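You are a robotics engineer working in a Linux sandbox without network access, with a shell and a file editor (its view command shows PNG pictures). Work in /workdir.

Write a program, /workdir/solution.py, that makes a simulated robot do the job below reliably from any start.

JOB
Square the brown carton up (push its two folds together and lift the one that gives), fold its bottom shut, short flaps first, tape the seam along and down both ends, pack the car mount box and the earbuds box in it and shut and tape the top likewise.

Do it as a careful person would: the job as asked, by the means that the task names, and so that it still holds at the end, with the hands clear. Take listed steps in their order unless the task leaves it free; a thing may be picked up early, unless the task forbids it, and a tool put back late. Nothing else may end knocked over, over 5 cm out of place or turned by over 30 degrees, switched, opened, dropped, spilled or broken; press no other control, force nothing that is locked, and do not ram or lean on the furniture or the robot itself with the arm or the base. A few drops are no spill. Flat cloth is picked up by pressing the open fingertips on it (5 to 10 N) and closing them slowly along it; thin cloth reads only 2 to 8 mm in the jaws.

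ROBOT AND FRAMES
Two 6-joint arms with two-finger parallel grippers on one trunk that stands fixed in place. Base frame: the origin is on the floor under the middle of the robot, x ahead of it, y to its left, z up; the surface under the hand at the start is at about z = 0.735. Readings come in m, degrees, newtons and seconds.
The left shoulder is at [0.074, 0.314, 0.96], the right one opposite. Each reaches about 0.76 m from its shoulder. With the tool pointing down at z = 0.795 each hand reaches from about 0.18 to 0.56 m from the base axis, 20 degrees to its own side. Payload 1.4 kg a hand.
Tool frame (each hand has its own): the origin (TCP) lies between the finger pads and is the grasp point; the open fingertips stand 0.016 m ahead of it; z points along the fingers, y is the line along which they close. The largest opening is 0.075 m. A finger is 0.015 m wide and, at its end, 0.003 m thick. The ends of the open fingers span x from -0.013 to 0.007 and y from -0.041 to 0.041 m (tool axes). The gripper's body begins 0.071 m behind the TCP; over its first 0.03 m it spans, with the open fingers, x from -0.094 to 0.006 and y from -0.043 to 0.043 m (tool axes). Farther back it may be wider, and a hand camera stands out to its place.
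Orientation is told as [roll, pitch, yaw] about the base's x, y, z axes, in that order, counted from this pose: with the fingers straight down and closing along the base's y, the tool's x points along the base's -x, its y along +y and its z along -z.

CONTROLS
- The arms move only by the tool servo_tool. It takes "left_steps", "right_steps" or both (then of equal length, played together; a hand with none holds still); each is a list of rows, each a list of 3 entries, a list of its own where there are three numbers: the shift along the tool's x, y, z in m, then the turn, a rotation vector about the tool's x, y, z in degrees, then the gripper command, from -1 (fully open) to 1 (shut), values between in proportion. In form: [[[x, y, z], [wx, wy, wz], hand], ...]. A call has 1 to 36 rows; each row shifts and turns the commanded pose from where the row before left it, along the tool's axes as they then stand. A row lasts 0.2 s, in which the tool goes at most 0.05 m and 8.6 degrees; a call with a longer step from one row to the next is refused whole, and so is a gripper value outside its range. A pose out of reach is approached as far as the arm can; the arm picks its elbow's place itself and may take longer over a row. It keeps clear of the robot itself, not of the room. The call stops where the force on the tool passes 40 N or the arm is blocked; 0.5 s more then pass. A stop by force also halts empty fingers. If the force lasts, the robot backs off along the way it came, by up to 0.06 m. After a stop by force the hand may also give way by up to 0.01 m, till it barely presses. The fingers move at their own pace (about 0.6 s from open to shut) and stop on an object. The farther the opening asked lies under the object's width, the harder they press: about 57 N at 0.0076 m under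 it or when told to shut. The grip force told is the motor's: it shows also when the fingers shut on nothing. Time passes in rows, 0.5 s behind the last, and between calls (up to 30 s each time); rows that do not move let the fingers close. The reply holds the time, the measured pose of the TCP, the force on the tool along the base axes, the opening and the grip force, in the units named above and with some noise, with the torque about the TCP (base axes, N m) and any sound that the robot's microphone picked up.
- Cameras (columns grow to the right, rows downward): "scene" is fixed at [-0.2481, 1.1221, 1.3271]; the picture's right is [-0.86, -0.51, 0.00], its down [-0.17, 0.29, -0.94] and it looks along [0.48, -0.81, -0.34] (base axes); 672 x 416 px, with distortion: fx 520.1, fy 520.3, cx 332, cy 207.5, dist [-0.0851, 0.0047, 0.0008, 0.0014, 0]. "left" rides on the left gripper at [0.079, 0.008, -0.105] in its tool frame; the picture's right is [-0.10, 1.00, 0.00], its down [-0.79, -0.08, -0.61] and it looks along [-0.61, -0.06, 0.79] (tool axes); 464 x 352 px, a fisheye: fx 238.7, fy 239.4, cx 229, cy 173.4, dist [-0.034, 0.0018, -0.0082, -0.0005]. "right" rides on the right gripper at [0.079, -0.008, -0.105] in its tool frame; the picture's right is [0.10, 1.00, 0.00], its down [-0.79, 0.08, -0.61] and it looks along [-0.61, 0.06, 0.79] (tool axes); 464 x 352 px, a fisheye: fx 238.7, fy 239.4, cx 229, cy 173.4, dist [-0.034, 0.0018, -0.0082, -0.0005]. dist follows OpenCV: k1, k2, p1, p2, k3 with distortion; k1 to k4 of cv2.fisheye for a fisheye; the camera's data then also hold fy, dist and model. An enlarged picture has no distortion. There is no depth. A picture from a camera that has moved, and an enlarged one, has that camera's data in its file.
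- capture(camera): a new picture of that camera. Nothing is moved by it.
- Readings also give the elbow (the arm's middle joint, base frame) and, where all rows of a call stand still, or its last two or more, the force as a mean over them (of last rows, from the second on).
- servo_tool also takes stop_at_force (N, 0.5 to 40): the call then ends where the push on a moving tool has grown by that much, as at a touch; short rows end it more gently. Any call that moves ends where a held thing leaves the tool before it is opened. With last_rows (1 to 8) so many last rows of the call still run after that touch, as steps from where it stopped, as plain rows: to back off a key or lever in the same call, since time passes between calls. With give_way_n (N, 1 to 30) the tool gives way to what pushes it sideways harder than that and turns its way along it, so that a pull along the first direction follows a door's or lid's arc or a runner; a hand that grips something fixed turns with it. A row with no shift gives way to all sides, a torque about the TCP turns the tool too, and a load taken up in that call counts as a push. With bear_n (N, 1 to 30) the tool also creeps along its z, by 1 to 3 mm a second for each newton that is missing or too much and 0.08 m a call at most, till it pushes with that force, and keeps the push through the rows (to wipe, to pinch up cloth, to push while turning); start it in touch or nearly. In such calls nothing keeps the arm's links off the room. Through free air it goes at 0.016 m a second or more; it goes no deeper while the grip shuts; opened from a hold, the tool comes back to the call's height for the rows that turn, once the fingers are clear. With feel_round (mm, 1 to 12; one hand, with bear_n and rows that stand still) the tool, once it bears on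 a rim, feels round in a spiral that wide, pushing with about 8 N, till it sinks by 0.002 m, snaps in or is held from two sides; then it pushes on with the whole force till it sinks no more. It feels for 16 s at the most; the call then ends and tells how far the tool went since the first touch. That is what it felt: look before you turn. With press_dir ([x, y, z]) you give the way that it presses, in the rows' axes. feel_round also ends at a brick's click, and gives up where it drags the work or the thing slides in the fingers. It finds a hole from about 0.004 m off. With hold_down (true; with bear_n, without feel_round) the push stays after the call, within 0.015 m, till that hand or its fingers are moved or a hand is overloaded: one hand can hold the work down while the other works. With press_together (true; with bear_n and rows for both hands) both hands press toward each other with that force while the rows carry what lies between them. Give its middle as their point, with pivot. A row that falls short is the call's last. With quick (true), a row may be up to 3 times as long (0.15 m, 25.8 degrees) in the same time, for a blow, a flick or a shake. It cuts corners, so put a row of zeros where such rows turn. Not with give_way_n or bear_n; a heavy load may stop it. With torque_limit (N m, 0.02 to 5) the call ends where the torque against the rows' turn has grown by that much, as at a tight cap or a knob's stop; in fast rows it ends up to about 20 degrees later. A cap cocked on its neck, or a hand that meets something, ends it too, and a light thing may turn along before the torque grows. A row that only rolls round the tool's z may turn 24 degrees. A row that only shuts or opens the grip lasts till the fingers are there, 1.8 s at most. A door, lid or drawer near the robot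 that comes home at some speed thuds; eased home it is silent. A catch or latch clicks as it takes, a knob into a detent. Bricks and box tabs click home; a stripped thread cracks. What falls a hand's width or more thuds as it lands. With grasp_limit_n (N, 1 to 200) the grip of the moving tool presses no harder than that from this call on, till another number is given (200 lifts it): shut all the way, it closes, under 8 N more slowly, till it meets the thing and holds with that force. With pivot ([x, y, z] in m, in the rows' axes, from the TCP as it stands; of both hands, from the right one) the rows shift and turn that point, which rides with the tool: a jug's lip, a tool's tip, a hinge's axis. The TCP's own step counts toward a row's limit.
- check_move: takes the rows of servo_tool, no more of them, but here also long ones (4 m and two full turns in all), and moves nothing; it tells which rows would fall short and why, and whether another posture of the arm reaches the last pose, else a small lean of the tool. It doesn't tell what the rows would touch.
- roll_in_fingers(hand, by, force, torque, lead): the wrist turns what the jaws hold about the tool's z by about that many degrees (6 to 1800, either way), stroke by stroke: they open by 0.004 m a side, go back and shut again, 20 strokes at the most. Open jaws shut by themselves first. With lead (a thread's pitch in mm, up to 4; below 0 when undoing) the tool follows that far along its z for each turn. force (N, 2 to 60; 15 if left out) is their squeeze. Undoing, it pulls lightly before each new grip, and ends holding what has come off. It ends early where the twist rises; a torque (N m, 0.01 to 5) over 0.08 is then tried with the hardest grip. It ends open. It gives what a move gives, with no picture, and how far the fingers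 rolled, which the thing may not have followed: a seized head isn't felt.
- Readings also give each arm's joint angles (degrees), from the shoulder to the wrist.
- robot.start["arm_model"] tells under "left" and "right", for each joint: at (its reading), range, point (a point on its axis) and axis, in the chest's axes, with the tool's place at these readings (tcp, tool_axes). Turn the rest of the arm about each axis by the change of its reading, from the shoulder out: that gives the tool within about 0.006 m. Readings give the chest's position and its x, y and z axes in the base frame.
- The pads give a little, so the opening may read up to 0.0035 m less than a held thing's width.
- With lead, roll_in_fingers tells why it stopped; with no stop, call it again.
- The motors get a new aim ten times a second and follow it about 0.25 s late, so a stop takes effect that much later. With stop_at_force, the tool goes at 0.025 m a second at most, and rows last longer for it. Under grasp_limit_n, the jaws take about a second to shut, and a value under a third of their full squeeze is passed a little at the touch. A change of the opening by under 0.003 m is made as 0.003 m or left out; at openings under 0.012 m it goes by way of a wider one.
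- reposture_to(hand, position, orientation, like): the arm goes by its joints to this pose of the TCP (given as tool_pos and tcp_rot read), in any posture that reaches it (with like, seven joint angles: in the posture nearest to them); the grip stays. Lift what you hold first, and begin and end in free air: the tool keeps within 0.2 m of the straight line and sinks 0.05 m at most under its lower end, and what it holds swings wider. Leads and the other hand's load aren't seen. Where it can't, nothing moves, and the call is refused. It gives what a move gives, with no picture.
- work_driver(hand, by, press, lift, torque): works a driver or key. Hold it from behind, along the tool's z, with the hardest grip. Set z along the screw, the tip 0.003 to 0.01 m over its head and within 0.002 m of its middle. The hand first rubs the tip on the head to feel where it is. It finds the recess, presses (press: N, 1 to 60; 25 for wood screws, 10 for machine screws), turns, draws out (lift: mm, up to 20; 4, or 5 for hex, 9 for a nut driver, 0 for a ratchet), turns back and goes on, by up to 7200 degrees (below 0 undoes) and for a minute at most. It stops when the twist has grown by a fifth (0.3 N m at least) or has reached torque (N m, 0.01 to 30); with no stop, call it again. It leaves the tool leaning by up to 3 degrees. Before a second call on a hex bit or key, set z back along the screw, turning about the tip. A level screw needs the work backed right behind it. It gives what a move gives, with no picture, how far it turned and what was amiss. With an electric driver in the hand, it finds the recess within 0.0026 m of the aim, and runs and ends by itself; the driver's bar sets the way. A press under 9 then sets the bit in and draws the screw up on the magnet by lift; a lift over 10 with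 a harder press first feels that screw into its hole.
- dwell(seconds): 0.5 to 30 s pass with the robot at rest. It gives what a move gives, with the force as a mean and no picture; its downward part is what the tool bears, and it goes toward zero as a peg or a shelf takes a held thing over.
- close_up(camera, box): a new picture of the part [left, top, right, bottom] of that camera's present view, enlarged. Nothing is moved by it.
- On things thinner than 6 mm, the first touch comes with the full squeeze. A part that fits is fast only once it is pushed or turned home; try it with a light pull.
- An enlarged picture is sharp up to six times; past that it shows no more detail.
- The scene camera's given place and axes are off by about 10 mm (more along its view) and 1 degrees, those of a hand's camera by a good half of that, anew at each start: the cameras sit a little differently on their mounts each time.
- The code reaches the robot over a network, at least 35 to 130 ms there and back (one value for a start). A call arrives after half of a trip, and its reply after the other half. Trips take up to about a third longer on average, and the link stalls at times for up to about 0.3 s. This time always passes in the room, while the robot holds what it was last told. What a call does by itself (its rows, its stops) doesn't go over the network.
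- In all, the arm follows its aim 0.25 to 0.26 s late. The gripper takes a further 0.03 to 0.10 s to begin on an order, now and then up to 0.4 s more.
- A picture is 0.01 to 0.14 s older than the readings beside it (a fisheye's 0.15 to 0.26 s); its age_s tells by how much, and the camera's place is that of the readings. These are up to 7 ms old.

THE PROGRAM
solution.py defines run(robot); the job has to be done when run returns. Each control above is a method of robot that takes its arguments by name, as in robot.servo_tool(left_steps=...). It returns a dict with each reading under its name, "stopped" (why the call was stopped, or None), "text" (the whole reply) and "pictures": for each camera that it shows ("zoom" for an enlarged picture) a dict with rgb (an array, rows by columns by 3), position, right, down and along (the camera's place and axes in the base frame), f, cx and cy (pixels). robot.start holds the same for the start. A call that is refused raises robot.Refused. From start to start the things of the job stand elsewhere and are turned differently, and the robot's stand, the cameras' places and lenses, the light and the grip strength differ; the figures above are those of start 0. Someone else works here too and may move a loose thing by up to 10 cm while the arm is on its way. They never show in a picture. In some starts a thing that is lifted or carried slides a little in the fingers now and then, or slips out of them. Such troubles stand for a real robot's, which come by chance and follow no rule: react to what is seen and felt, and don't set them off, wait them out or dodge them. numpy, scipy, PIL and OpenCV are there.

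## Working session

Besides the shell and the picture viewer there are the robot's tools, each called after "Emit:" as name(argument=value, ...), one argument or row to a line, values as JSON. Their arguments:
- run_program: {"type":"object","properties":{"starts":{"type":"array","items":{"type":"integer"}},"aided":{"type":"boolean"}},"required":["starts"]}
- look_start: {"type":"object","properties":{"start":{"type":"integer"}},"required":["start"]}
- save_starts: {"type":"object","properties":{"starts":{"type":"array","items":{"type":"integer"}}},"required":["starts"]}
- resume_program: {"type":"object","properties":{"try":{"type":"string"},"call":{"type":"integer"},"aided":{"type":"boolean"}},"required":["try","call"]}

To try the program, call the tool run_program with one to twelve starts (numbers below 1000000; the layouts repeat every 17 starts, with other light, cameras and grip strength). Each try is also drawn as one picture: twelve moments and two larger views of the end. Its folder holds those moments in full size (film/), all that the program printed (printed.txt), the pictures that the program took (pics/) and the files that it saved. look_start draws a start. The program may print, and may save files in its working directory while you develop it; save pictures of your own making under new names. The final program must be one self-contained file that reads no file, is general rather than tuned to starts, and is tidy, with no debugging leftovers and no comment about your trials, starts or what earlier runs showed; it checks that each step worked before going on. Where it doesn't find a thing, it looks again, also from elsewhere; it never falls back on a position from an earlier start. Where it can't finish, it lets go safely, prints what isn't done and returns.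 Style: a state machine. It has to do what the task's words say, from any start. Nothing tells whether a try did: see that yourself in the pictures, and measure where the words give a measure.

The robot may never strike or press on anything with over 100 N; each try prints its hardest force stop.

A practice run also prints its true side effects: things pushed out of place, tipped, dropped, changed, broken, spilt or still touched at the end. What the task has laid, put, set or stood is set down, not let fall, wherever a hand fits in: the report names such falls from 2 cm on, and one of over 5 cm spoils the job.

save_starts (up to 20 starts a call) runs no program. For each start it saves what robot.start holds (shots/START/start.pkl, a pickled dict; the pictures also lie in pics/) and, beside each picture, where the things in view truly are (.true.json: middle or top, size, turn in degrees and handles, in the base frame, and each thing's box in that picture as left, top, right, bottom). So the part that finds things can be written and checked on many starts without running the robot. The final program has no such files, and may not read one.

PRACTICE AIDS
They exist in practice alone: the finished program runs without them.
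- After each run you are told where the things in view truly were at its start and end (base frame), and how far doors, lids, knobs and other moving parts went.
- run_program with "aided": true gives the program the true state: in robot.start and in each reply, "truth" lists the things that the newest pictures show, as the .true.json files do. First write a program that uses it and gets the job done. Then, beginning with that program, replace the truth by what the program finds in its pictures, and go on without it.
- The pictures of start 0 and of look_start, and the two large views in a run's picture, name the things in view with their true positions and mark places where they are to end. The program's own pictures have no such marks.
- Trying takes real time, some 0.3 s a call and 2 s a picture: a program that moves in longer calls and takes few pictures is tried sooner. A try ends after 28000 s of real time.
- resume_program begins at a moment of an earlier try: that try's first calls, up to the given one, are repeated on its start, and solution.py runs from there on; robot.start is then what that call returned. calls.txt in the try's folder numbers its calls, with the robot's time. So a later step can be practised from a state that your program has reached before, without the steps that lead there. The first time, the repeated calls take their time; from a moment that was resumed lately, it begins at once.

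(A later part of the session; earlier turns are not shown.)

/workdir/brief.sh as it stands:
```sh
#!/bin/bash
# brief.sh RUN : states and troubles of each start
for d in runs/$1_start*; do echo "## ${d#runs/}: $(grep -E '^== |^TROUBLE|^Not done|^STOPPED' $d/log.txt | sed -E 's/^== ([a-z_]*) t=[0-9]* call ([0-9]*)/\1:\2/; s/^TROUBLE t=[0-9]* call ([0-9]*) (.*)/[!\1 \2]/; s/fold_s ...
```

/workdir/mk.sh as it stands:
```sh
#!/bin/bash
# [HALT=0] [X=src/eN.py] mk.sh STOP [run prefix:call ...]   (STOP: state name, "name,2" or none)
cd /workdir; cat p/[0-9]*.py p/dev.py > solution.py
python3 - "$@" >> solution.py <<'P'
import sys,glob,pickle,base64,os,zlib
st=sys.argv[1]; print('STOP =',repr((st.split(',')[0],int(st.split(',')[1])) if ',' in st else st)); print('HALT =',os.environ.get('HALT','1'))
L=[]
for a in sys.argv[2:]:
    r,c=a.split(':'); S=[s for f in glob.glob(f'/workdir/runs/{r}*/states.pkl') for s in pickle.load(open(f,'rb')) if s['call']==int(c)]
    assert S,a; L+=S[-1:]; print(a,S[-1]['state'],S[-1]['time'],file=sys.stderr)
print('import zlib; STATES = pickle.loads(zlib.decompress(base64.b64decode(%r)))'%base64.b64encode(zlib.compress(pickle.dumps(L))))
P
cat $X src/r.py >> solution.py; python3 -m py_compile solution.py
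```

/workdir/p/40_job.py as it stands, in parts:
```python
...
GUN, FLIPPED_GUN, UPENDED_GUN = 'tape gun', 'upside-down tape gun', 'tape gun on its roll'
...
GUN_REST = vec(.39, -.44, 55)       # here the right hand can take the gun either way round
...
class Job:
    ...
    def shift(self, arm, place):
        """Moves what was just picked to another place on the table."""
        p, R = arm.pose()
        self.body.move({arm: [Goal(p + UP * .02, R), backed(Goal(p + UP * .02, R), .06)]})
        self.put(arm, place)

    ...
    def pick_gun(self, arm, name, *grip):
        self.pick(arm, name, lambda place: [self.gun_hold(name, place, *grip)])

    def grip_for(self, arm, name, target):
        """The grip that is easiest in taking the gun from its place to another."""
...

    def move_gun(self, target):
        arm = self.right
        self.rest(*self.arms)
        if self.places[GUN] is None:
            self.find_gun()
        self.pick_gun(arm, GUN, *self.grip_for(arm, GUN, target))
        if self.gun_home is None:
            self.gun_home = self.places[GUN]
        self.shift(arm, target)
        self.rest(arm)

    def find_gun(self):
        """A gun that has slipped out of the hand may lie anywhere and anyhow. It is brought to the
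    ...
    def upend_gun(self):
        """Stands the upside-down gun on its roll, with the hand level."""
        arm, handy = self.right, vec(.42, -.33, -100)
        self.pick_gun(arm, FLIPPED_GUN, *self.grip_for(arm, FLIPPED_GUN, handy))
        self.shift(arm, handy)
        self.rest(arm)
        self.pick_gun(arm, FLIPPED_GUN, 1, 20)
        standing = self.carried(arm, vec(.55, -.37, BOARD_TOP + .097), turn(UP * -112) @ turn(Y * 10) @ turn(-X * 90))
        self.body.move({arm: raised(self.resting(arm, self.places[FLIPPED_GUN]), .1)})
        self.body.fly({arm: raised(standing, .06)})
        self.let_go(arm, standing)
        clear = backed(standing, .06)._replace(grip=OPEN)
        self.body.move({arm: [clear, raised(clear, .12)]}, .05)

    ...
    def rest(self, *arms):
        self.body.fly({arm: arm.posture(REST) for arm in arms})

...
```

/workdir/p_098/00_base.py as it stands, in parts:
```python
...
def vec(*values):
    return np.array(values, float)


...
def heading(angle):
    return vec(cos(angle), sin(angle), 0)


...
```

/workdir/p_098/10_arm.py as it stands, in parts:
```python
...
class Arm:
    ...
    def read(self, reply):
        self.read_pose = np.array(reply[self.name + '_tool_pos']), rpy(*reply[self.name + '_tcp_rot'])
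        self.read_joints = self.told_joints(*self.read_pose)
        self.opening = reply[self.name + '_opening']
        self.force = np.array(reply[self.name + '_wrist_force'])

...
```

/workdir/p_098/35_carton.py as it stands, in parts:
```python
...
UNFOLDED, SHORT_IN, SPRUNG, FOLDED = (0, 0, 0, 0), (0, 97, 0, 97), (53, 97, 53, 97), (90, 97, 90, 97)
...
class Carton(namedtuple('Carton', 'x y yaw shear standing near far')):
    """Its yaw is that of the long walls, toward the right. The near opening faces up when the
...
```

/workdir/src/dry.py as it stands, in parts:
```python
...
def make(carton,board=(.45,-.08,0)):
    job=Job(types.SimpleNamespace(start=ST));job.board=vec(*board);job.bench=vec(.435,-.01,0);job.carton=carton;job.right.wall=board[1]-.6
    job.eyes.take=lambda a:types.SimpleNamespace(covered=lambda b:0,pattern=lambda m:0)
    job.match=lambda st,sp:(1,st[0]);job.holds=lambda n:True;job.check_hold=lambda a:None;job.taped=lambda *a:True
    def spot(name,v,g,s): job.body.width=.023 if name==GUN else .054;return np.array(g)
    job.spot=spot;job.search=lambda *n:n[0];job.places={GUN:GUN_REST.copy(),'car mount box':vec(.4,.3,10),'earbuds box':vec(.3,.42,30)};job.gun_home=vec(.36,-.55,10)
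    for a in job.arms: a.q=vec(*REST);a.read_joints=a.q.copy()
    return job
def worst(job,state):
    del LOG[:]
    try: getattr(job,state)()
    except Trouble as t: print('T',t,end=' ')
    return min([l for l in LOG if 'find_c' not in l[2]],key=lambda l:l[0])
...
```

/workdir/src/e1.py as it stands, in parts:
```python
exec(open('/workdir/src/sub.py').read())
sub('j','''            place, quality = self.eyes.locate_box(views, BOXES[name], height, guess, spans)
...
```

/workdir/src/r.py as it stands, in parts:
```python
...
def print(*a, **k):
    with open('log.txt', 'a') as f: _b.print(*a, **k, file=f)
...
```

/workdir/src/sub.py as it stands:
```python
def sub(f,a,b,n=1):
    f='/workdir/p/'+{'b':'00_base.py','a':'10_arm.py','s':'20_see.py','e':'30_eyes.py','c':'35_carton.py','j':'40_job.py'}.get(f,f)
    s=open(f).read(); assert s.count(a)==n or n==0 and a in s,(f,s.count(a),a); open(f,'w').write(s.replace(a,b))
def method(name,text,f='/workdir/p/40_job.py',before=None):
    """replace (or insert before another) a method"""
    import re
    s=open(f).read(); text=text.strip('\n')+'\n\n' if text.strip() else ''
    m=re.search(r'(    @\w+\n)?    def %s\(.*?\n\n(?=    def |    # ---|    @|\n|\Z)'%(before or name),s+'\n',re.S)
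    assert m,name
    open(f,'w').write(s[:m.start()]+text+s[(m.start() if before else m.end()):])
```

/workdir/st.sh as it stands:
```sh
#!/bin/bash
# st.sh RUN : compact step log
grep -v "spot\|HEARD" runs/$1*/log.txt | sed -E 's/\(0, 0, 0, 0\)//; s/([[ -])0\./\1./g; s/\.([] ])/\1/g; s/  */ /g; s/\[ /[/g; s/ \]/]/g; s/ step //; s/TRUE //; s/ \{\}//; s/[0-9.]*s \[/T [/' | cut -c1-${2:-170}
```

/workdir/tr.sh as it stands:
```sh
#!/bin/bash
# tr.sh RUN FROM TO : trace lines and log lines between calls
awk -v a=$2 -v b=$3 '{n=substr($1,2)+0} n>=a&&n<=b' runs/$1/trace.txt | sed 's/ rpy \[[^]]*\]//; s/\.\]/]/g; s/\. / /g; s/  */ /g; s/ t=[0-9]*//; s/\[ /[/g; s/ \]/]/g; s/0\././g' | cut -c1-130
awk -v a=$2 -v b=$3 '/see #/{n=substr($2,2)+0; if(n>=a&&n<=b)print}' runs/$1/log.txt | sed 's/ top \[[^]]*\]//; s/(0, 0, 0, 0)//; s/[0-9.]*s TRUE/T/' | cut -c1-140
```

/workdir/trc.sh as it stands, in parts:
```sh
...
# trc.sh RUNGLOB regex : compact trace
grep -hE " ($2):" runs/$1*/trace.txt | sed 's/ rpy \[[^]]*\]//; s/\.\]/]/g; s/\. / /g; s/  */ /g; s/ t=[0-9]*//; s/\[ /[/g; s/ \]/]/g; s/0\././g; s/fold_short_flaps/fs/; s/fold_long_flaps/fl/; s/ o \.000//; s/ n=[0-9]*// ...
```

```bash
cd /workdir; grep -v " -0.60 " runs/105_start34/log.txt | cut -c1-170 | head -80
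```

```text
== return_gun t=776 call 323
  spot #339 upside-down tape gun 0.16 [ 0.435  0.261 73.119] ([0.429, 0.259, 0.762], 76.0)
  spot #341 upside-down tape gun 0.15 [ 0.437  0.263 73.649] ([0.429, 0.259, 0.762], 76.0)
  spot #344 upside-down tape gun 0.27 [ 0.437  0.258 73.79 ] ([0.429, 0.259, 0.762], 76.0)
  spot #346 upside-down tape gun 0.27 [ 0.436  0.257 73.816] ([0.429, 0.259, 0.762], 76.0)
  spot #348 upside-down tape gun 0.15 [ 0.435  0.257 74.069] ([0.429, 0.259, 0.762], 76.0)
  spot #359 upside-down tape gun 0.27 [  0.26   -0.174 -71.282] ([0.249, -0.15, 0.759], -69.0)
  spot #363 upside-down tape gun 0.32 [  0.259  -0.164 -70.834] ([0.249, -0.15, 0.759], -69.0)
  spot #365 upside-down tape gun 0.24 [  0.259  -0.159 -70.536] ([0.249, -0.15, 0.759], -69.0)
  spot #367 upside-down tape gun 0.26 [  0.259  -0.159 -70.678] ([0.249, -0.15, 0.759], -69.0)
  spot #378 upside-down tape gun 0.35 [   0.421   -0.331 -101.015] ([0.417, -0.32, 0.762], -99.0)
  spot #381 upside-down tape gun 0.21 [  0.42   -0.335 -99.519] ([0.417, -0.32, 0.762], -99.0)
  spot #383 upside-down tape gun 0.18 [  0.419  -0.338 -99.474] ([0.417, -0.32, 0.762], -99.0)
  spot #385 upside-down tape gun 0.24 [   0.421   -0.339 -101.431] ([0.417, -0.32, 0.762], -99.0)
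  spot #398 tape gun 0.14 [  0.563  -0.335 -83.957] ([0.559, -0.312, 0.773], -109.0)
  spot #398 upside-down tape gun -0.07 [  0.569  -0.338 -82.855] ([0.559, -0.312, 0.773], -109.0)
  spot #398 tape gun on its roll 0.17 [   0.564   -0.33  -110.434] ([0.559, -0.312, 0.773], -109.0)
  spot #400 tape gun on its roll 0.05 [   0.557   -0.33  -109.916] ([0.559, -0.312, 0.773], -109.0)
  spot #407 tape gun 0.25 [   0.51    -0.312 -144.441] ([0.515, -0.3, 0.77], -145.0)
  spot #407 upside-down tape gun -0.09 [  0.542  -0.446 170.193] ([0.515, -0.3, 0.77], -145.0)
  spot #409 tape gun 0.29 [   0.511   -0.316 -145.125] ([0.515, -0.3, 0.77], -145.0)
  spot #411 tape gun 0.50 [   0.514   -0.313 -143.581] ([0.515, -0.3, 0.77], -145.0)
  spot #413 tape gun 0.50 [   0.512   -0.316 -143.994] ([0.515, -0.3, 0.77], -145.0)
  spot #415 tape gun 0.42 [   0.51    -0.313 -143.792] ([0.515, -0.3, 0.77], -145.0)
!! reach right [ 0.451 -0.396  0.838] [-24.   9. 110.] [ -14.   20.  123.   13.   84. -124.] -6.1
!! reach right [ 0.425 -0.451  0.835] [-24.   9. 148.] [ -31.   27.  111.   33.   66. -179.] -60.9
TROUBLE t=1074 call 419 the right hand does not reach [ 0.43 -0.45  0.84]
return_gun: the right hand does not reach [ 0.43 -0.45  0.84]
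  spot #431 tape gun 0.49 [   0.51    -0.312 -140.407] ([0.515, -0.298, 0.77], -142.0)
== return_gun t=1092 call 434
TROUBLE t=1093 call 435 the tape gun cannot be taken where it is
return_gun: the tape gun cannot be taken where it is
== return_gun t=1101 call 442
TROUBLE t=1101 call 443 the tape gun cannot be taken where it is
return_gun: the tape gun cannot be taken where it is
== return_gun t=1109 call 450
TROUBLE t=1109 call 451 the tape gun cannot be taken where it is
return_gun: the tape gun cannot be taken where it is
== return_gun t=1116 call 458
TROUBLE t=1117 call 459 the tape gun cannot be taken where it is
return_gun: the tape gun cannot be taken where it is
== return_gun t=1124 call 466
TROUBLE t=1125 call 467 the tape gun cannot be taken where it is
return_gun: the tape gun cannot be taken where it is
Not done: stuck at "return_gun", with 0 of 4 seam ends taped and 0 of 2 boxes packed.
== end t=1132 call 474
```

```bash
cd /workdir && cat > /tmp/ed.py <<'EOF'
exec(open('/workdir/src/sub.py').read())
method('move_gun', '''
    def carry_gun(self, name, target):
        arm = self.right
        self.pick_gun(arm, name, *self.grip_for(arm, name, target))
        if self.gun_home is None:
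            self.gun_home = self.places[name]
        self.shift(arm, target)
        self.rest(arm)

    def move_gun(self, target):
        self.rest(*self.arms)
        if self.places[GUN] is None:
            self.find_gun()
        if abs(self.places[GUN][2]) > 105:      # the wrist does not turn it round in one go
            yaw = 80 * np.sign(self.places[GUN][2])
            self.carry_gun(GUN, vec(.43, -.39, yaw) - heading(yaw) * .09)
        self.carry_gun(GUN, target)
''')
sub('j','''        arm, handy = self.right, vec(.42, -.33, -100)
        self.pick_gun(arm, FLIPPED_GUN, *self.grip_for(arm, FLIPPED_GUN, handy))
        self.shift(arm, handy)
        self.rest(arm)
''','''        arm = self.right
        self.carry_gun(FLIPPED_GUN, vec(.42, -.33, -100))
''')
EOF
python3 /tmp/ed.py; HALT=0 ./mk.sh none 105_start34:434 096_start12:372 096_start20:299; cat > /tmp/t.py <<'EOF'
exec(open('/workdir/src/dry.py').read())
for P in itertools.product((.33,.42,.52),(-.3,-.45),(-170,-140,-110,-100,-60,100,110,140,170)):
  out=[]
  for T in (GUN_REST,vec(.36,-.55,10)):
    job=make(Carton(.425,.0,-90,90,True,FOLDED,UNFOLDED),(.485,-.1,0)); job.places[GUN]=vec(*P); job.x=lambda:job.move_gun(T)
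    out.append(worst(job,'x')[0])
  if min(out)<0: print(P,np.round(out))
EOF
python3 /tmp/t.py
```

```text
(0.33, -0.45, 100) [18. -1.]
T the tape gun cannot be taken where it is T the tape gun cannot be taken where it is T the tape gun cannot be taken where it is T the tape gun cannot be taken where it is T the tape gun cannot be taken where it is T the tape gun cannot be taken where it is T the tape gun cannot be taken where it is T the tape gun cannot be taken where it is 105_start34:434 return_gun 1092.4
096_start12:372 pack 664.4
096_start20:299 tape 474.4
```

```bash
cd /workdir && HALT=0 ./mk.sh spin+turn_over+fold_short_flaps 105_start34:434 096_start12:372 096_start20:299
```

```text
105_start34:434 return_gun 1092.4
096_start12:372 pack 664.4
096_start20:299 tape 474.4
```

Emit:
resume_program(
  try="runs/105_start34",
  call=434,
  aided=true,
)

```text
start 34: the program ran to its end; ended at 1149 s after 37 calls; force stops 0; side effects: none; picture: runs/106_start34/film.png
truly, at the start (base frame, m): brown carton middle [0.435, -0.01, 0.743], turned -90.0 degrees; car mount box middle [0.335, 0.272, 0.765], turned -138.0 degrees; brown carton inside top [0.39, -0.01, 0.819], turned -90.0 degrees; earbuds box middle [0.555, 0.281, 0.757], turned 176.0 degrees; red tape gun middle [0.479, -0.436, 0.77], turned 10.0 degrees; brown carton right bottom flap middle [0.35, -0.196, 0.745], turned to -0.0 degrees (shut 90.0, open 0.0); brown carton back bottom flap middle [0.346, -0.16, 0.752], turned to 0.0 degrees (shut 90.0, open 0.0); short pink lead middle [0.519, 0.688, 0.737]; brown carton back wall middle [0.435, -0.16, 0.752], turned to 178.0 degrees (shut 90.0, open 0.0); short blue lead middle [0.519, 0.773, 0.737]; narrow pink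 plug middle [0.602, 0.669, 0.739], turned -90.0 degrees; brown carton back top flap middle [0.524, -0.16, 0.752], turned to 0.0 degrees (shut 90.0, open 0.0); wide pink plug middle [0.601, 0.709, 0.739], turned -90.0 degrees; short white lead middle [0.519, 0.858, 0.737]; packing board middle [0.485, -0.085, 0.738], turned -90.0 degrees
truly, at the end (base frame, m): brown carton middle [0.331, 0.018, 0.867], turned -85.0 degrees; car mount box middle [0.331, 0.276, 0.765], turned -90.0 degrees; brown carton inside top [0.408, 0.025, 0.912], turned -85.0 degrees; earbuds box middle [0.555, 0.281, 0.757], turned 176.0 degrees; brown carton left wall middle [0.398, 0.138, 0.867], turned to 90.8 degrees (shut 90.0, open 0.0); brown carton left bottom flap middle [0.402, 0.1, 0.908], turned to 99.2 degrees (shut 90.0, open 0.0); brown carton right wall middle [0.418, -0.085, 0.867], turned to 90.8 degrees (shut 90.0, open 0.0); brown carton left top flap middle [0.398, 0.137, 0.783], turned to 1.0 degrees (shut 90.0, open 0.0); brown carton right bottom flap middle [0.414, -0.048, 0.908], turned to 99.9 degrees (shut 90.0, open 0.0); brown carton front bottom flap middle [0.369, 0.022, 0.918], turned to 90.8 degrees (shut 90.0, open 0.0); brown carton right top flap middle [0.418, -0.085, 0.783], turned to 0.1 degrees (shut 90.0, open 0.0); brown carton back bottom flap middle [0.446, 0.031, 0.918], turned to 90.7 degrees (shut 90.0, open 0.0); red tape gun middle [0.479, -0.435, 0.77], turned 11.0 degrees; brown carton back wall middle [0.484, 0.035, 0.867], turned to 89.2 degrees (shut 90.0, open 0.0); brown carton front top flap middle [0.332, 0.018, 0.779], turned to 0.7 degrees (shut 90.0, open 0.0); packing board middle [0.485, -0.085, 0.738], turned -90.0 degrees
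truly, parts that move: brown carton right bottom flap turns from 90 (shut) to 0 (open) degrees: -0 at the start, -0 to 99.9 on the way, 99.9 at the end; brown carton back bottom flap turns from 90 (shut) to 0 (open) degrees: 0 at the start, 0 to 90.7 on the way, 90.7 at the end; brown carton back wall turns from 90 (shut) to 0 (open) degrees: 178 at the start, 89.2 to 178 on the way, 89.2 at the end; brown carton back top flap turns from 90 (shut) to 0 (open) degrees: 0 at the start, 0 to 1 on the way, 1 at the end; brown carton left wall turns from 90 (shut) to 0 (open) degrees: 90.8 at the start, 90.8 to 90.8 on the way, 90.8 at the end; brown carton left bottom flap turns from 90 (shut) to 0 (open) degrees: 99.2 at the start, 99.2 to 99.2 on the way, 99.2 at the end; brown carton right wall turns from 90 (shut) to 0 (open) degrees: 90.8 at the start, 90.8 to 90.8 on the way, 90.8 at the end; brown carton left top flap turns from 90 (shut) to 0 (open) degrees: 1 at the start, 1 to 1 on the way, 1 at the end
```

Emit:
resume_program(
  try="runs/096_start12",
  call=372,
  aided=true,
)

```text
start 12: the program ran to its end; ended at 738 s after 60 calls; force stops 0; side effects: none; picture: runs/107_start12/film.png
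truly, at the start (base frame, m): brown carton middle [0.327, -0.257, 0.743], turned -14.0 degrees; car mount box middle [0.261, 0.039, 0.765], turned 18.0 degrees; brown carton inside top [0.316, -0.3, 0.819], turned -14.0 degrees; earbuds box middle [0.416, -0.012, 0.757], turned -47.0 degrees; brown carton left bottom flap middle [0.272, -0.331, 0.749], turned to 0.0 degrees (shut 90.0, open 0.0); brown carton front bottom flap middle [0.305, -0.343, 0.743], turned to 0.0 degrees (shut 90.0, open 0.0); brown carton left wall middle [0.293, -0.249, 0.749], turned to 2.0 degrees (shut 90.0, open 0.0); packing board middle [0.387, -0.32, 0.738], turned -89.0 degrees; brown carton left top flap middle [0.313, -0.166, 0.749], turned to 0.0 degrees (shut 90.0, open 0.0); brown carton front top flap middle [0.348, -0.171, 0.743], turned to 0.0 degrees (shut 90.0, open 0.0); short pink lead middle [0.418, 0.488, 0.737]; brown carton back bottom flap middle [0.451, -0.38, 0.752], turned to 0.0 degrees (shut 90.0, open 0.0); brown carton back wall middle [0.472, -0.293, 0.752], turned to 178.0 degrees (shut 90.0, open 0.0); narrow pink plug middle [0.502, 0.469, 0.739], turned -90.0 degrees; brown carton back top flap middle [0.494, -0.207, 0.752], turned to 0.0 degrees (shut 90.0, open 0.0); wide pink plug middle [0.501, 0.509, 0.739], turned -90.0 degrees
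truly, at the end (base frame, m): brown carton middle [0.345, 0.017, 0.793], turned 90.0 degrees; car mount box middle [0.404, 0.017, 0.769], turned 88.0 degrees; brown carton inside top [0.422, 0.017, 0.749], turned 90.0 degrees; earbuds box middle [0.413, 0.02, 0.809], turned -91.0 degrees; brown carton left top flap middle [0.422, -0.092, 0.878], turned to 1.0 degrees (shut 90.0, open 0.0); brown carton front top flap middle [0.345, 0.017, 0.882], turned to -0.7 degrees (shut 90.0, open 0.0); brown carton right top flap middle [0.421, 0.131, 0.878], turned to -0.0 degrees (shut 90.0, open 0.0); brown carton back top flap middle [0.499, 0.021, 0.882], turned to 0.0 degrees (shut 90.0, open 0.0); brown carton left wall middle [0.423, -0.093, 0.793], turned to 88.7 degrees (shut 90.0, open 0.0); brown carton right wall middle [0.422, 0.131, 0.793], turned to 88.7 degrees (shut 90.0, open 0.0); brown carton left bottom flap middle [0.422, -0.055, 0.752], turned to 97.4 degrees (shut 90.0, open 0.0); brown carton back wall middle [0.499, 0.021, 0.793], turned to 91.3 degrees (shut 90.0, open 0.0); short pink lead middle [0.418, 0.488, 0.737]; brown carton right bottom flap middle [0.422, 0.093, 0.751], turned to 96.6 degrees (shut 90.0, open 0.0); brown carton back bottom flap middle [0.461, 0.021, 0.743], turned to 90.5 degrees (shut 90.0, open 0.0); narrow pink plug middle [0.502, 0.469, 0.739], turned -90.0 degrees
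truly, parts that move: brown carton left bottom flap turns from 90 (shut) to 0 (open) degrees: 0 at the start, 0 to 164.3 on the way, 97.4 at the end; brown carton front bottom flap turns from 90 (shut) to 0 (open) degrees: 0 at the start, -0.4 to 90.8 on the way, 90.6 at the end; brown carton left wall turns from 90 (shut) to 0 (open) degrees: 2 at the start, 2 to 135 on the way, 88.7 at the end; brown carton left top flap turns from 90 (shut) to 0 (open) degrees: 0 at the start, 0 to 3.2 on the way, 1 at the end; brown carton front top flap turns from 90 (shut) to 0 (open) degrees: 0 at the start, -3.1 to 9.4 on the way, -0.7 at the end; brown carton back bottom flap turns from 90 (shut) to 0 (open) degrees: 0 at the start, -15.5 to 90.8 on the way, 90.5 at the end; brown carton back wall turns from 90 (shut) to 0 (open) degrees: 178 at the start, 45 to 178 on the way, 91.3 at the end; brown carton back top flap turns from 90 (shut) to 0 (open) degrees: 0 at the start, -12.1 to 9.8 on the way, 0 at the end
```

```bash
cd /workdir; grep -v " -0.60 " runs/106_start34/log.txt | cut -c1-170 | head -30; ./st.sh 107
```

```text
== return_gun t=1093 call 434
  spot #437 tape gun 0.41 [   0.511   -0.313 -141.165] ([0.513, -0.301, 0.77], -143.0)
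  spot #439 tape gun 0.35 [   0.51    -0.318 -141.516] ([0.513, -0.301, 0.77], -143.0)
  spot #441 tape gun 0.34 [   0.511   -0.316 -141.319] ([0.513, -0.301, 0.77], -143.0)
  spot #452 tape gun 0.30 [  0.413  -0.301 -77.669] ([0.407, -0.284, 0.77], -79.0)
  spot #455 tape gun 0.43 [  0.417  -0.3   -78.596] ([0.407, -0.284, 0.77], -79.0)
  spot #457 tape gun 0.33 [  0.417  -0.302 -78.835] ([0.407, -0.284, 0.77], -79.0)
  spot #459 tape gun 0.21 [  0.417  -0.302 -79.059] ([0.407, -0.284, 0.77], -79.0)
  spot #470 tape gun 0.45 [ 0.407 -0.475 11.18 ] ([0.39, -0.469, 0.77], 11.0)
== end t=1148 call 471
== pack t=664 call 372
 hold #385 earbuds box px 8828 same -.03
TROUBLE t=680 call 385 the earbuds box has slid in the fingers
pack: the earbuds box has slid in the fingers
 see #403 q=0.86 (0.413 .021 yaw -89 sh 89 UP ) T [.422 .019 .793] yaw 90 top [1] wall 89 {'kb': 91, 'fb': 91, 'lb': 98, 'lt': 1, 'rb': 97}
== make_room t=699 call 403
== pack t=699 call 403
 hold #416 earbuds box px 9026 same .88
 hold #418 earbuds box px 9026 same .85
 see #418 q=0.94 (0.415 .023 yaw -90 sh 89 UP ) T [.422 .019 .793] yaw 90 top [1] wall 89 {'fb': 91, 'lb': 98, 'lt': 1, 'rb': 97}
 see #431 q=0.79 (0.412 .019 yaw -89 sh 87 UP ) T [.422 .019 .793] yaw 90 top [- 1] wall 89 {'kb': 90, 'fb': 91, 'lb': 97, 'lt': 1, 'rb': 97}
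== fold_short_flaps t=738 call 432
```

```bash
cd /workdir && cp -r p p_107 && ./brief.sh 096 | cut -c1-700; ./tr.sh 096_start22 620 632; ./tr.sh 096_start25 500 510
```

```text
## 096_start12:   pf:52 square:79 ease:93 tip_up:104 true_up:116 fs:125 fl:134 turn_gun:154 tape:173 spin:225 tape:246 STOPPED 519.7 stopped in row 6 (right hand): the held thing left the t [!284 stopped in row 6 (right hand): the held thing left the tool; the turn_over:323 tip_up:331 pack:343 pack:372 [!373 there is no room for the earbuds box]  pack:383 [!396 the earbuds box has slid in the fingers]  [!414 there is no room for the earbuds box]  [!421 there is no room for the earbuds box]  [!428 there is no room for the earbuds box]  [!435 there is no room for the earbuds box]  [!442 there is no room for the earbuds box]  [!449 there is no room for the earbuds box] return_gun:456 GAVE UP en
## 096_start20:   pf:52 square:71 ease:86 tip_up:97 true_up:109 fs:118 fl:127 turn_gun:148 tape:167 STOPPED 305.7 stopped in row 4 (right hand): the held thing left the t [!182 stopped in row 4 (right hand): the held thing left the tool; the tape:219 spin:271 tape:299 [!355 the tape has not stuck] tape:371 [!427 the tape has not stuck] tape:443 turn_over:495 tip_up:503 pack:515 pack:561 fs:607 fl:616 tape:638 spin:690 tape:711 return_gun:763 end:782 
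## 096_start21:   pf:35 [!91 the flat carton does not slide into place] pf:101 [!159 the flat carton does not slide into place] pf:169 [!226 the flat carton does not slide into place] pf:236 [!293 the flat carton does not slide into place] pf:303 [!360 the flat carton does not slide into place] pf:370 [!427 the flat carton does not slide into place] GAVE UP end:434 
## 096_start22:   pf:52 square:71 ease:85 tip_up:96 true_up:108 fs:117 fl:126 turn_gun:148 tape:167 spin:219 tape:240 turn_over:292 tip_up:300 pack:312 pack:358 fs:404 fl:413 tape:433 STOPPED 751.9 stopped in row 4 (right hand): the held thing left the t [!448 stopped in row 4 (right hand): the held thing left the tool; the tape:485 spin:537 tape:558 return_gun:610 [!626 a pose was out of reach] return_gun:633 end:654 
## 096_start25:   pf:52 square:63 ease:78 tip_up:89 true_up:101 fs:110 fl:119 turn_gun:141 tape:160 spin:212 tape:233 turn_over:285 tip_up:293 pack:305 pack:351 fs:380 fl:389 tape:410 STOPPED 689.2 stopped in row 4 (right hand): the held thing left the t [!425 stopped in row 4 (right hand): the held thing left the tool; the tape:462 [!506 a pose was out of reach] spin:539 tape:560 return_gun:612 end:631 
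## 096_start29:   pf:52 square:79 ease:94 [!105 the carton does not stay square] tip_up:115 true_up:127 fs:136 fl:151 turn_gun:173 tape:192 spin:244 tape:286 turn_over:339 tip_up:354 pack:366 pack:395 fs:424 fl:433 tape:460 spin:512 tape:533 return_gun:585 end:604 
## 096_start31:   pf:52 STOPPED 75.3 stopped in row 14 (left hand): the force on the tool pass [!58 stopped in row 14 (left hand): the force on the tool passed its l pf:68 square:79 ease:95 tip_up:106 true_up:118 fs:127 fl:136 turn_gun:159 tape:178 spin:230 tape:251 turn_over:303 tip_up:311 pack:323 pack:352 fs:381 fl:390 tape:416 spin:469 tape:490 return_gun:542 end:561 
## 096_start32:   pf:52 square:71 ease:87 tip_up:98 true_up:110 fs:119 fl:128 turn_gun:150 tape:169 spin:221 tape:242 turn_over:294 tip_up:302 pack:314 pack:360 fs:406 fl:415 tape:435 spin:487 tape:508 return_gun:561 end:580 
## 096_start34:   pf:35 square:38 [!52 the carton does not open] pf:62 square:65 [!79 the carton does not open] pf:89 square:100 ease:116 tip_up:127 true_up:139 fs:148 fl:157 turn_gun:180 tape:199 STOPPED 432.4 stopped in row 5 (right hand): the held thing left the t [!236 stopped in row 5 (right hand): the held thing left the tool; the return_gun:323 [!332 the tape gun is not found] GAVE UP end:339 
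## 096_start35:   pf:52 square:63 ease:77 tip_up:88 true_up:100 fs:109 fl:118 turn_gun:139 tape:158 spin:210 tape:245 turn_over:297 tip_up:305 pack:317 pack:363 fs:409 fl:418 tape:440 spin:492 tape:513 return_gun:565 end:584 
## 096_start36:   pf:52 square:55 ease:70 tip_up:81 true_up:93 fs:102 fl:111 turn_gun:133 tape:152 spin:204 tape:225 turn_over:277 tip_up:285 pack:297 pack:326 fs:355 fl:364 tape:386 STOPPED 770.2 stopped in row 2 (right hand): the held thing left the t [!426 stopped in row 2 (right hand): the held thing left the tool; the spin:459 tape:480 return_gun:535 end:554 
## 096_start37:   pf:52 square:63 ease:77 tip_up:88 true_up:100 fs:109 fl:118 turn_gun:138 tape:157 spin:209 tape:230 turn_over:282 tip_up:290 pack:302 pack:331 fs:377 fl:386 tape:408 spin:460 tape:481 return_gun:533 end:552 
#621 shift:1207 r n=3 p [.41 -.417 .834] err [4 -2 4] rot [0 -1 0] F [0 1 -6] o .022 L19/3
#622 put:1197 r n=6 p [.416 -.61 .838] err [2 -5 2] rot [-1 -0 -0] F [-6 4 -4] o .022 L15/2
#623 let_go:1188 r n=3 p [.44 -.601 .79] err [3 -1 0] rot [-0 -0 0] F [-4 3 -4] o .022 L23/4
#624 let_go:1189 r n=3 p [.444 -.604 .778] err [6 -4 8] rot [-1 -1 -0] F [-4 2 -1] o .022 L8/2
#625 let_go:1191 r n=1 p [.443 -.605 .774] err [5 -4 4] rot [-1 -1 -0] F [-1 -1 3] o .022 L24/3
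#626 let_go:1192 r n=4 p [.443 -.606 .775] err [5 -5 5] rot [-1 -1 -0] F [1 0 -0] o .074 L25/3
#627 lift_clear:1800 l n=1 p [.327 .301 .956] err [-1 -0 1] rot [0 0 -0] F [4 0 1] o .075 L5/0
#628 lift_clear:1802 l n=5 p [.323 .302 1.021] err [-1 1 1] rot [0 -0 0] F [-4 -1 -4] o .075 L1/0
#629 lift_clear:1800 r n=1 p [.475 -.597 .748] err [-3 2 -12] rot [-1 -1 0] F [4 -5 1] o .074 L1/3
#630 lift_clear:1802 r n=12 p [.451 -.595 .984] err [-11 7 4] rot [-2 -3 0] F [-2 2 -3] o .074 L16/2
#631 free_hands:1812 l n=9 p [.33 .302 .971] err [0 1 -0] rot [0 -0 0] F [3 -2 1] o .075 L1/0
#631 free_hands:1812 r n=9 p [.325 -.295 .958] err [-11 7 -14] rot [-2 -3 0] F [5 0 1] o .074 L18/3
#500 run_strip:1660 r n=6 p [.434 -.268 .932] err [-6 2 2] rot [0 1 -0] F [-2 5 -5] o .022 L20/3
#501 lay_gun_down:1663 r n=16 p [.39 -.44 .869] err [-0 -0 -1] rot [-0 -0 0] F [-3 2 -5] o .022 L18/4
#502 put:1197 r n=2 p [.374 -.467 .832] err [1 -2 -2] rot [-0 0 -0] F [1 0 -2] o .022 L13/4
#503 let_go:1188 r n=3 p [.39 -.442 .787] err [-0 -2 -3] rot [-0 0 0] F [0 -1 -2] o .022 L17/4
#504 let_go:1189 r n=3 p [.394 -.44 .776] err [4 0 6] rot [1 -2 0] F [-1 -1 -0] o .022 L8/2
#505 let_go:1191 r n=1 p [.393 -.44 .773] err [3 -0 3] rot [1 -1 -0] F [-1 -2 3] o .022 L16/3
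#506 let_go:1192 r n=4 p [.393 -.441 .774] err [3 -1 4] rot [1 -2 -0] F [-0 0 -0] o .075 L18/3
#507 lift_clear:1800 l n=1 p [.312 .392 .962] err [-1 -0 1] rot [0 -0 0] F [3 1 1] o .045 L5/0
#508 lift_clear:1802 l n=5 p [.315 .393 1.027] err [6 3 0] rot [1 -2 0] F [-3 -2 -2] o .045 L2/0
#509 lift_clear:1800 r n=1 p [.417 -.409 .756] err [2 1 -3] rot [0 -3 -0] F [0 0 4] o .075 L7/3
#510 lift_clear:1802 r n=13 p [.389 -.431 .977] err [-14 -5 -3] rot [0 -3 -0] F [-2 3 -2] o .075 L17/2
```

```bash
cd /workdir; ./brief.sh 097; for s in 34 31; do grep -E " square:" runs/097_start$s/trace.txt | sed 's/ rpy \[[^]]*\]//; s/\.\]/]/g; s/\. / /g; s/  */ /g; s/ t=[0-9]*//; s/\[ /[/g; s/ \]/]/g; s/0\././g' | cut -c1-110 | head -32; done
```

```text
## 097_start20:   STOPPED 43.0 stopped in row 3 (left hand): the held thing left the too [!30 stopped in row 3 (left hand): the held thing left the tool; the c  pf:56 square:77 ease:93 
## 097_start21:   pf:42 square:53 ease:69 
## 097_start23:   pf:52 square:71 ease:86 
## 097_start24:   pf:35 square:54 ease:69 
## 097_start26:   pf:35 square:55 ease:70 
## 097_start27:   pf:52 square:81 ease:96 
## 097_start28:   pf:52 square:73 ease:87 
## 097_start30:   pf:52 square:71 ease:85 
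## 097_start31:   pf:52 square:73 STOPPED 110.2 stopped in row 1 (right hand): the force on the tool pas [!85 stopped in row 1 (right hand): the force on the tool passed its l pf:95 square:106 ease:118 
## 097_start33:   pf:52 square:71 ease:85 
## 097_start34:   pf:35 square:38 [!52 the carton does not open] pf:62 square:73 ease:86 
#39 square:1382 l n=9 p [.441 .112 .819] err [-1 3 -2] rot [0 0 -0] F [-2 1 2] o .000 L5/1
#39 square:1382 r n=9 p [.438 -.306 .821] err [-2 -1 -1] rot [-0 1 -0] F [-7 2 -0] o .010 L2/1
#40 square:1383 l n=3 p [.44 .111 .758] err [-1 3 -3] rot [0 0 0] F [-1 1 1] o .000 L5/1
#40 square:1383 r n=3 p [.436 -.306 .759] err [-3 -1 -2] rot [-0 1 -0] F [0 -1 1] o .010 L5/1
#41 square:1384 l n=4 p [.436 .113 .738] err [-5 5 -1] rot [1 1 0] F [-5 1 8] o .000 L19/1
#41 square:1384 r n=4 p [.436 -.304 .745] err [-4 1 6] rot [0 0 1] F [2 0 9] o .010 L26/2
#42 square:1386 l n=8 p [.436 .112 .739] err [-0 -1 3] rot [-1 0 0] F [2 1 4] o .000 L8/1
#42 square:1386 r n=8 p [.436 -.262 .751] err [-0 2 4] rot [0 -0 0] F [2 -2 -1] o .010 L8/1
#43 square:1389 r n=2 p [.431 -.252 .746] err [-5 10 1] rot [2 1 0] F [-2 -2 4] o .010 L15/2
#44 square:1393 l n=4 p [.436 .111 .739] err [0 -1 4] rot [-1 0 0] F [2 5 2] o .000 L14/1
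#44 square:1393 r n=4 p [.434 -.246 .777] err [0 4 3] rot [1 -1 0] F [6 -9 -2] o .011 L28/4
#45 square:1393 l n=3 p [.436 .11 .74] err [0 -2 4] rot [-1 0 0] F [1 6 2] o .000 L18/2
#45 square:1393 r n=3 p [.436 -.244 .799] err [2 3 2] rot [1 -1 -0] F [2 -8 -1] o .011 L34/5
#46 square:1393 l n=3 p [.436 .11 .74] err [0 -2 4] rot [-1 0 0] F [2 8 2] o .000 L22/3
#46 square:1393 r n=3 p [.439 -.239 .823] err [4 3 3] rot [1 -1 0] F [-0 -9 -1] o .011 L38/6
#47 square:1393 l n=1 p [.436 .109 .74] err [0 -2 4] rot [-1 0 0] F [2 10 3] o .000 L29/4
#47 square:1393 r n=1 p [.439 -.237 .834] err [5 3 5] rot [1 -2 0] F [0 -11 -1] o .011 L43/7
#48 square:1393 l n=1 p [.437 .109 .74] err [1 -3 5] rot [-1 0 0] F [-1 11 1] o .000 L35/6
#48 square:1393 r n=1 p [.439 -.236 .834] err [5 4 4] rot [1 -1 0] F [1 -14 2] o .011 L49/9
#49 square:1393 l n=1 p [.437 .109 .74] err [1 -3 5] rot [-2 -0 0] F [2 12 1] o .000 L43/7
#49 square:1393 r n=1 p [.438 -.235 .834] err [4 5 4] rot [1 -1 0] F [-0 -16 2] o .011 L56/11
#50 square:1393 l n=1 p [.437 .108 .741] err [1 -4 5] rot [-2 -0 0] F [-1 16 -0] o .000 L52/9
#50 square:1393 r n=1 p [.438 -.235 .834] err [4 5 5] rot [1 -1 0] F [2 -19 5] o .011 L64/13
#51 square:1393 l n=1 p [.437 .108 .741] err [1 -4 5] rot [-2 -0 -0] F [3 17 -1] o .000 L61/11
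#51 square:1393 r n=1 p [.436 -.235 .829] err [1 5 -1] rot [1 -0 0] F [0 -20 4] o .011 L75/16
#52 square:1397 l n=11 p [.436 .114 .738] err [0 2 2] rot [-0 -0 0] F [3 -1 5] o .000 L18/3
#52 square:1397 r n=11 p [.431 -.25 .745] err [-4 2 5] rot [0 1 -0] F [-4 2 4] o .010 L10/1
#74 square:1382 l n=9 p [.441 .119 .819] err [-2 1 -2] rot [0 0 0] F [-1 0 1] o .000 L4/1
#74 square:1382 r n=9 p [.434 -.296 .821] err [-2 0 -0] rot [0 1 0] F [-4 2 1] o .009 L2/0
#75 square:1383 l n=3 p [.441 .119 .76] err [-2 1 -1] rot [0 0 0] F [1 -1 3] o .000 L6/1
#75 square:1383 r n=3 p [.434 -.297 .76] err [-2 -0 -1] rot [0 0 0] F [1 0 1] o .009 L6/1
#76 square:1384 l n=4 p [.436 .122 .738] err [-7 5 -1] rot [1 2 0] F [-5 1 7] o .000 L19/2
#74 square:1382 l n=10 p [.427 .053 .823] err [0 -0 2] rot [0 -0 -0] F [-5 1 1] o .000 L4/0
#74 square:1382 r n=10 p [.422 -.362 .821] err [-1 -1 -0] rot [0 0 0] F [-6 3 -1] o .009 L2/1
#75 square:1383 l n=3 p [.424 .054 .76] err [-3 1 -1] rot [0 1 -0] F [0 -1 2] o .000 L6/1
#75 square:1383 r n=3 p [.421 -.362 .761] err [-3 -1 -0] rot [0 0 0] F [-1 -0 2] o .009 L7/1
#76 square:1384 l n=4 p [.421 .058 .74] err [-5 5 1] rot [1 1 0] F [-3 2 6] o .000 L23/2
#76 square:1384 r n=4 p [.42 -.364 .745] err [-3 -3 6] rot [-0 0 0] F [-1 -1 9] o .009 L25/1
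#77 square:1386 l n=8 p [.421 .056 .742] err [-0 -2 3] rot [-0 -0 -0] F [3 -1 -0] o .000 L0/1
#77 square:1386 r n=8 p [.42 -.321 .75] err [-0 3 3] rot [1 -0 0] F [6 -4 -2] o .009 L8/0
#78 square:1389 r n=2 p [.416 -.312 .746] err [-4 9 1] rot [2 1 -0] F [-0 -1 3] o .009 L16/2
#79 square:1393 l n=4 p [.421 .054 .742] err [-1 -2 4] rot [-0 -0 -0] F [2 6 0] o .000 L16/2
#79 square:1393 r n=4 p [.418 -.304 .782] err [-1 6 6] rot [2 -1 -0] F [-2 -5 0] o .009 L26/4
#80 square:1393 l n=3 p [.421 .053 .742] err [-1 -2 4] rot [-0 -0 -0] F [1 6 1] o .000 L21/3
#80 square:1393 r n=3 p [.418 -.301 .804] err [-0 6 4] rot [1 -0 -0] F [-4 -6 -0] o .009 L31/5
#81 square:1393 l n=3 p [.421 .053 .742] err [-1 -3 4] rot [-0 -0 -0] F [0 6 1] o .000 L26/4
#81 square:1393 r n=3 p [.42 -.296 .828] err [2 6 4] rot [1 -0 -0] F [-2 -8 -1] o .010 L35/6
#82 square:1393 l n=1 p [.421 .053 .742] err [-0 -3 4] rot [-0 -0 -0] F [-3 9 1] o .000 L33/6
#82 square:1393 r n=1 p [.421 -.293 .838] err [2 6 4] rot [1 -1 -0] F [2 -11 0] o .010 L40/7
#83 square:1393 l n=1 p [.421 .052 .743] err [-0 -3 4] rot [-1 -0 -0] F [-1 11 0] o .000 L40/7
#83 square:1393 r n=1 p [.419 -.293 .838] err [1 7 5] rot [1 -0 -0] F [-2 -12 1] o .010 L46/9
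#84 square:1393 l n=1 p [.421 .052 .743] err [-0 -4 4] rot [-1 -0 -0] F [-1 12 0] o .000 L48/9
#84 square:1393 r n=1 p [.419 -.292 .839] err [1 8 5] rot [1 -0 -0] F [1 -13 2] o .010 L53/12
#85 square:1393 l n=1 p [.42 .052 .742] err [-2 -4 3] rot [0 -0 -1] F [1 2 1] o .000 L0/0
#85 square:1393 r n=1 p [.419 -.284 .838] err [1 15 4] rot [2 -0 1] F [-1 -3 -0] o .009 L0/0
#107 square:1382 l n=9 p [.437 .076 .828] err [-0 1 -1] rot [0 0 0] F [-3 1 1] o .000 L4/0
#107 square:1382 r n=9 p [.424 -.337 .828] err [-2 1 -1] rot [0 0 -0] F [-5 2 1] o .009 L2/0
#108 square:1383 l n=3 p [.435 .077 .758] err [-2 1 -3] rot [0 0 0] F [-5 1 2] o .000 L5/1
#108 square:1383 r n=3 p [.425 -.338 .76] err [-2 0 -1] rot [0 0 0] F [-1 0 1] o .009 L6/1
#109 square:1384 l n=4 p [.429 .081 .74] err [-7 6 1] rot [1 2 0] F [-2 2 7] o .000 L22/2
#109 square:1384 r n=4 p [.425 -.341 .745] err [-2 -3 6] rot [-0 0 -0] F [-2 1 8] o .009 L24/1
#110 square:1386 l n=7 p [.429 .079 .742] err [-0 -2 3] rot [-0 0 -0] F [3 -0 0] o .000 L0/1
#110 square:1386 r n=7 p [.426 -.297 .749] err [0 4 3] rot [0 -0 0] F [4 -2 -2] o .009 L8/0
#111 square:1389 r n=2 p [.423 -.293 .745] err [-3 4 1] rot [1 1 -0] F [-3 -4 7] o .009 L19/3
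```

```bash
cd /workdir && HALT=0 ./mk.sh none
```

```text
(no output)
```

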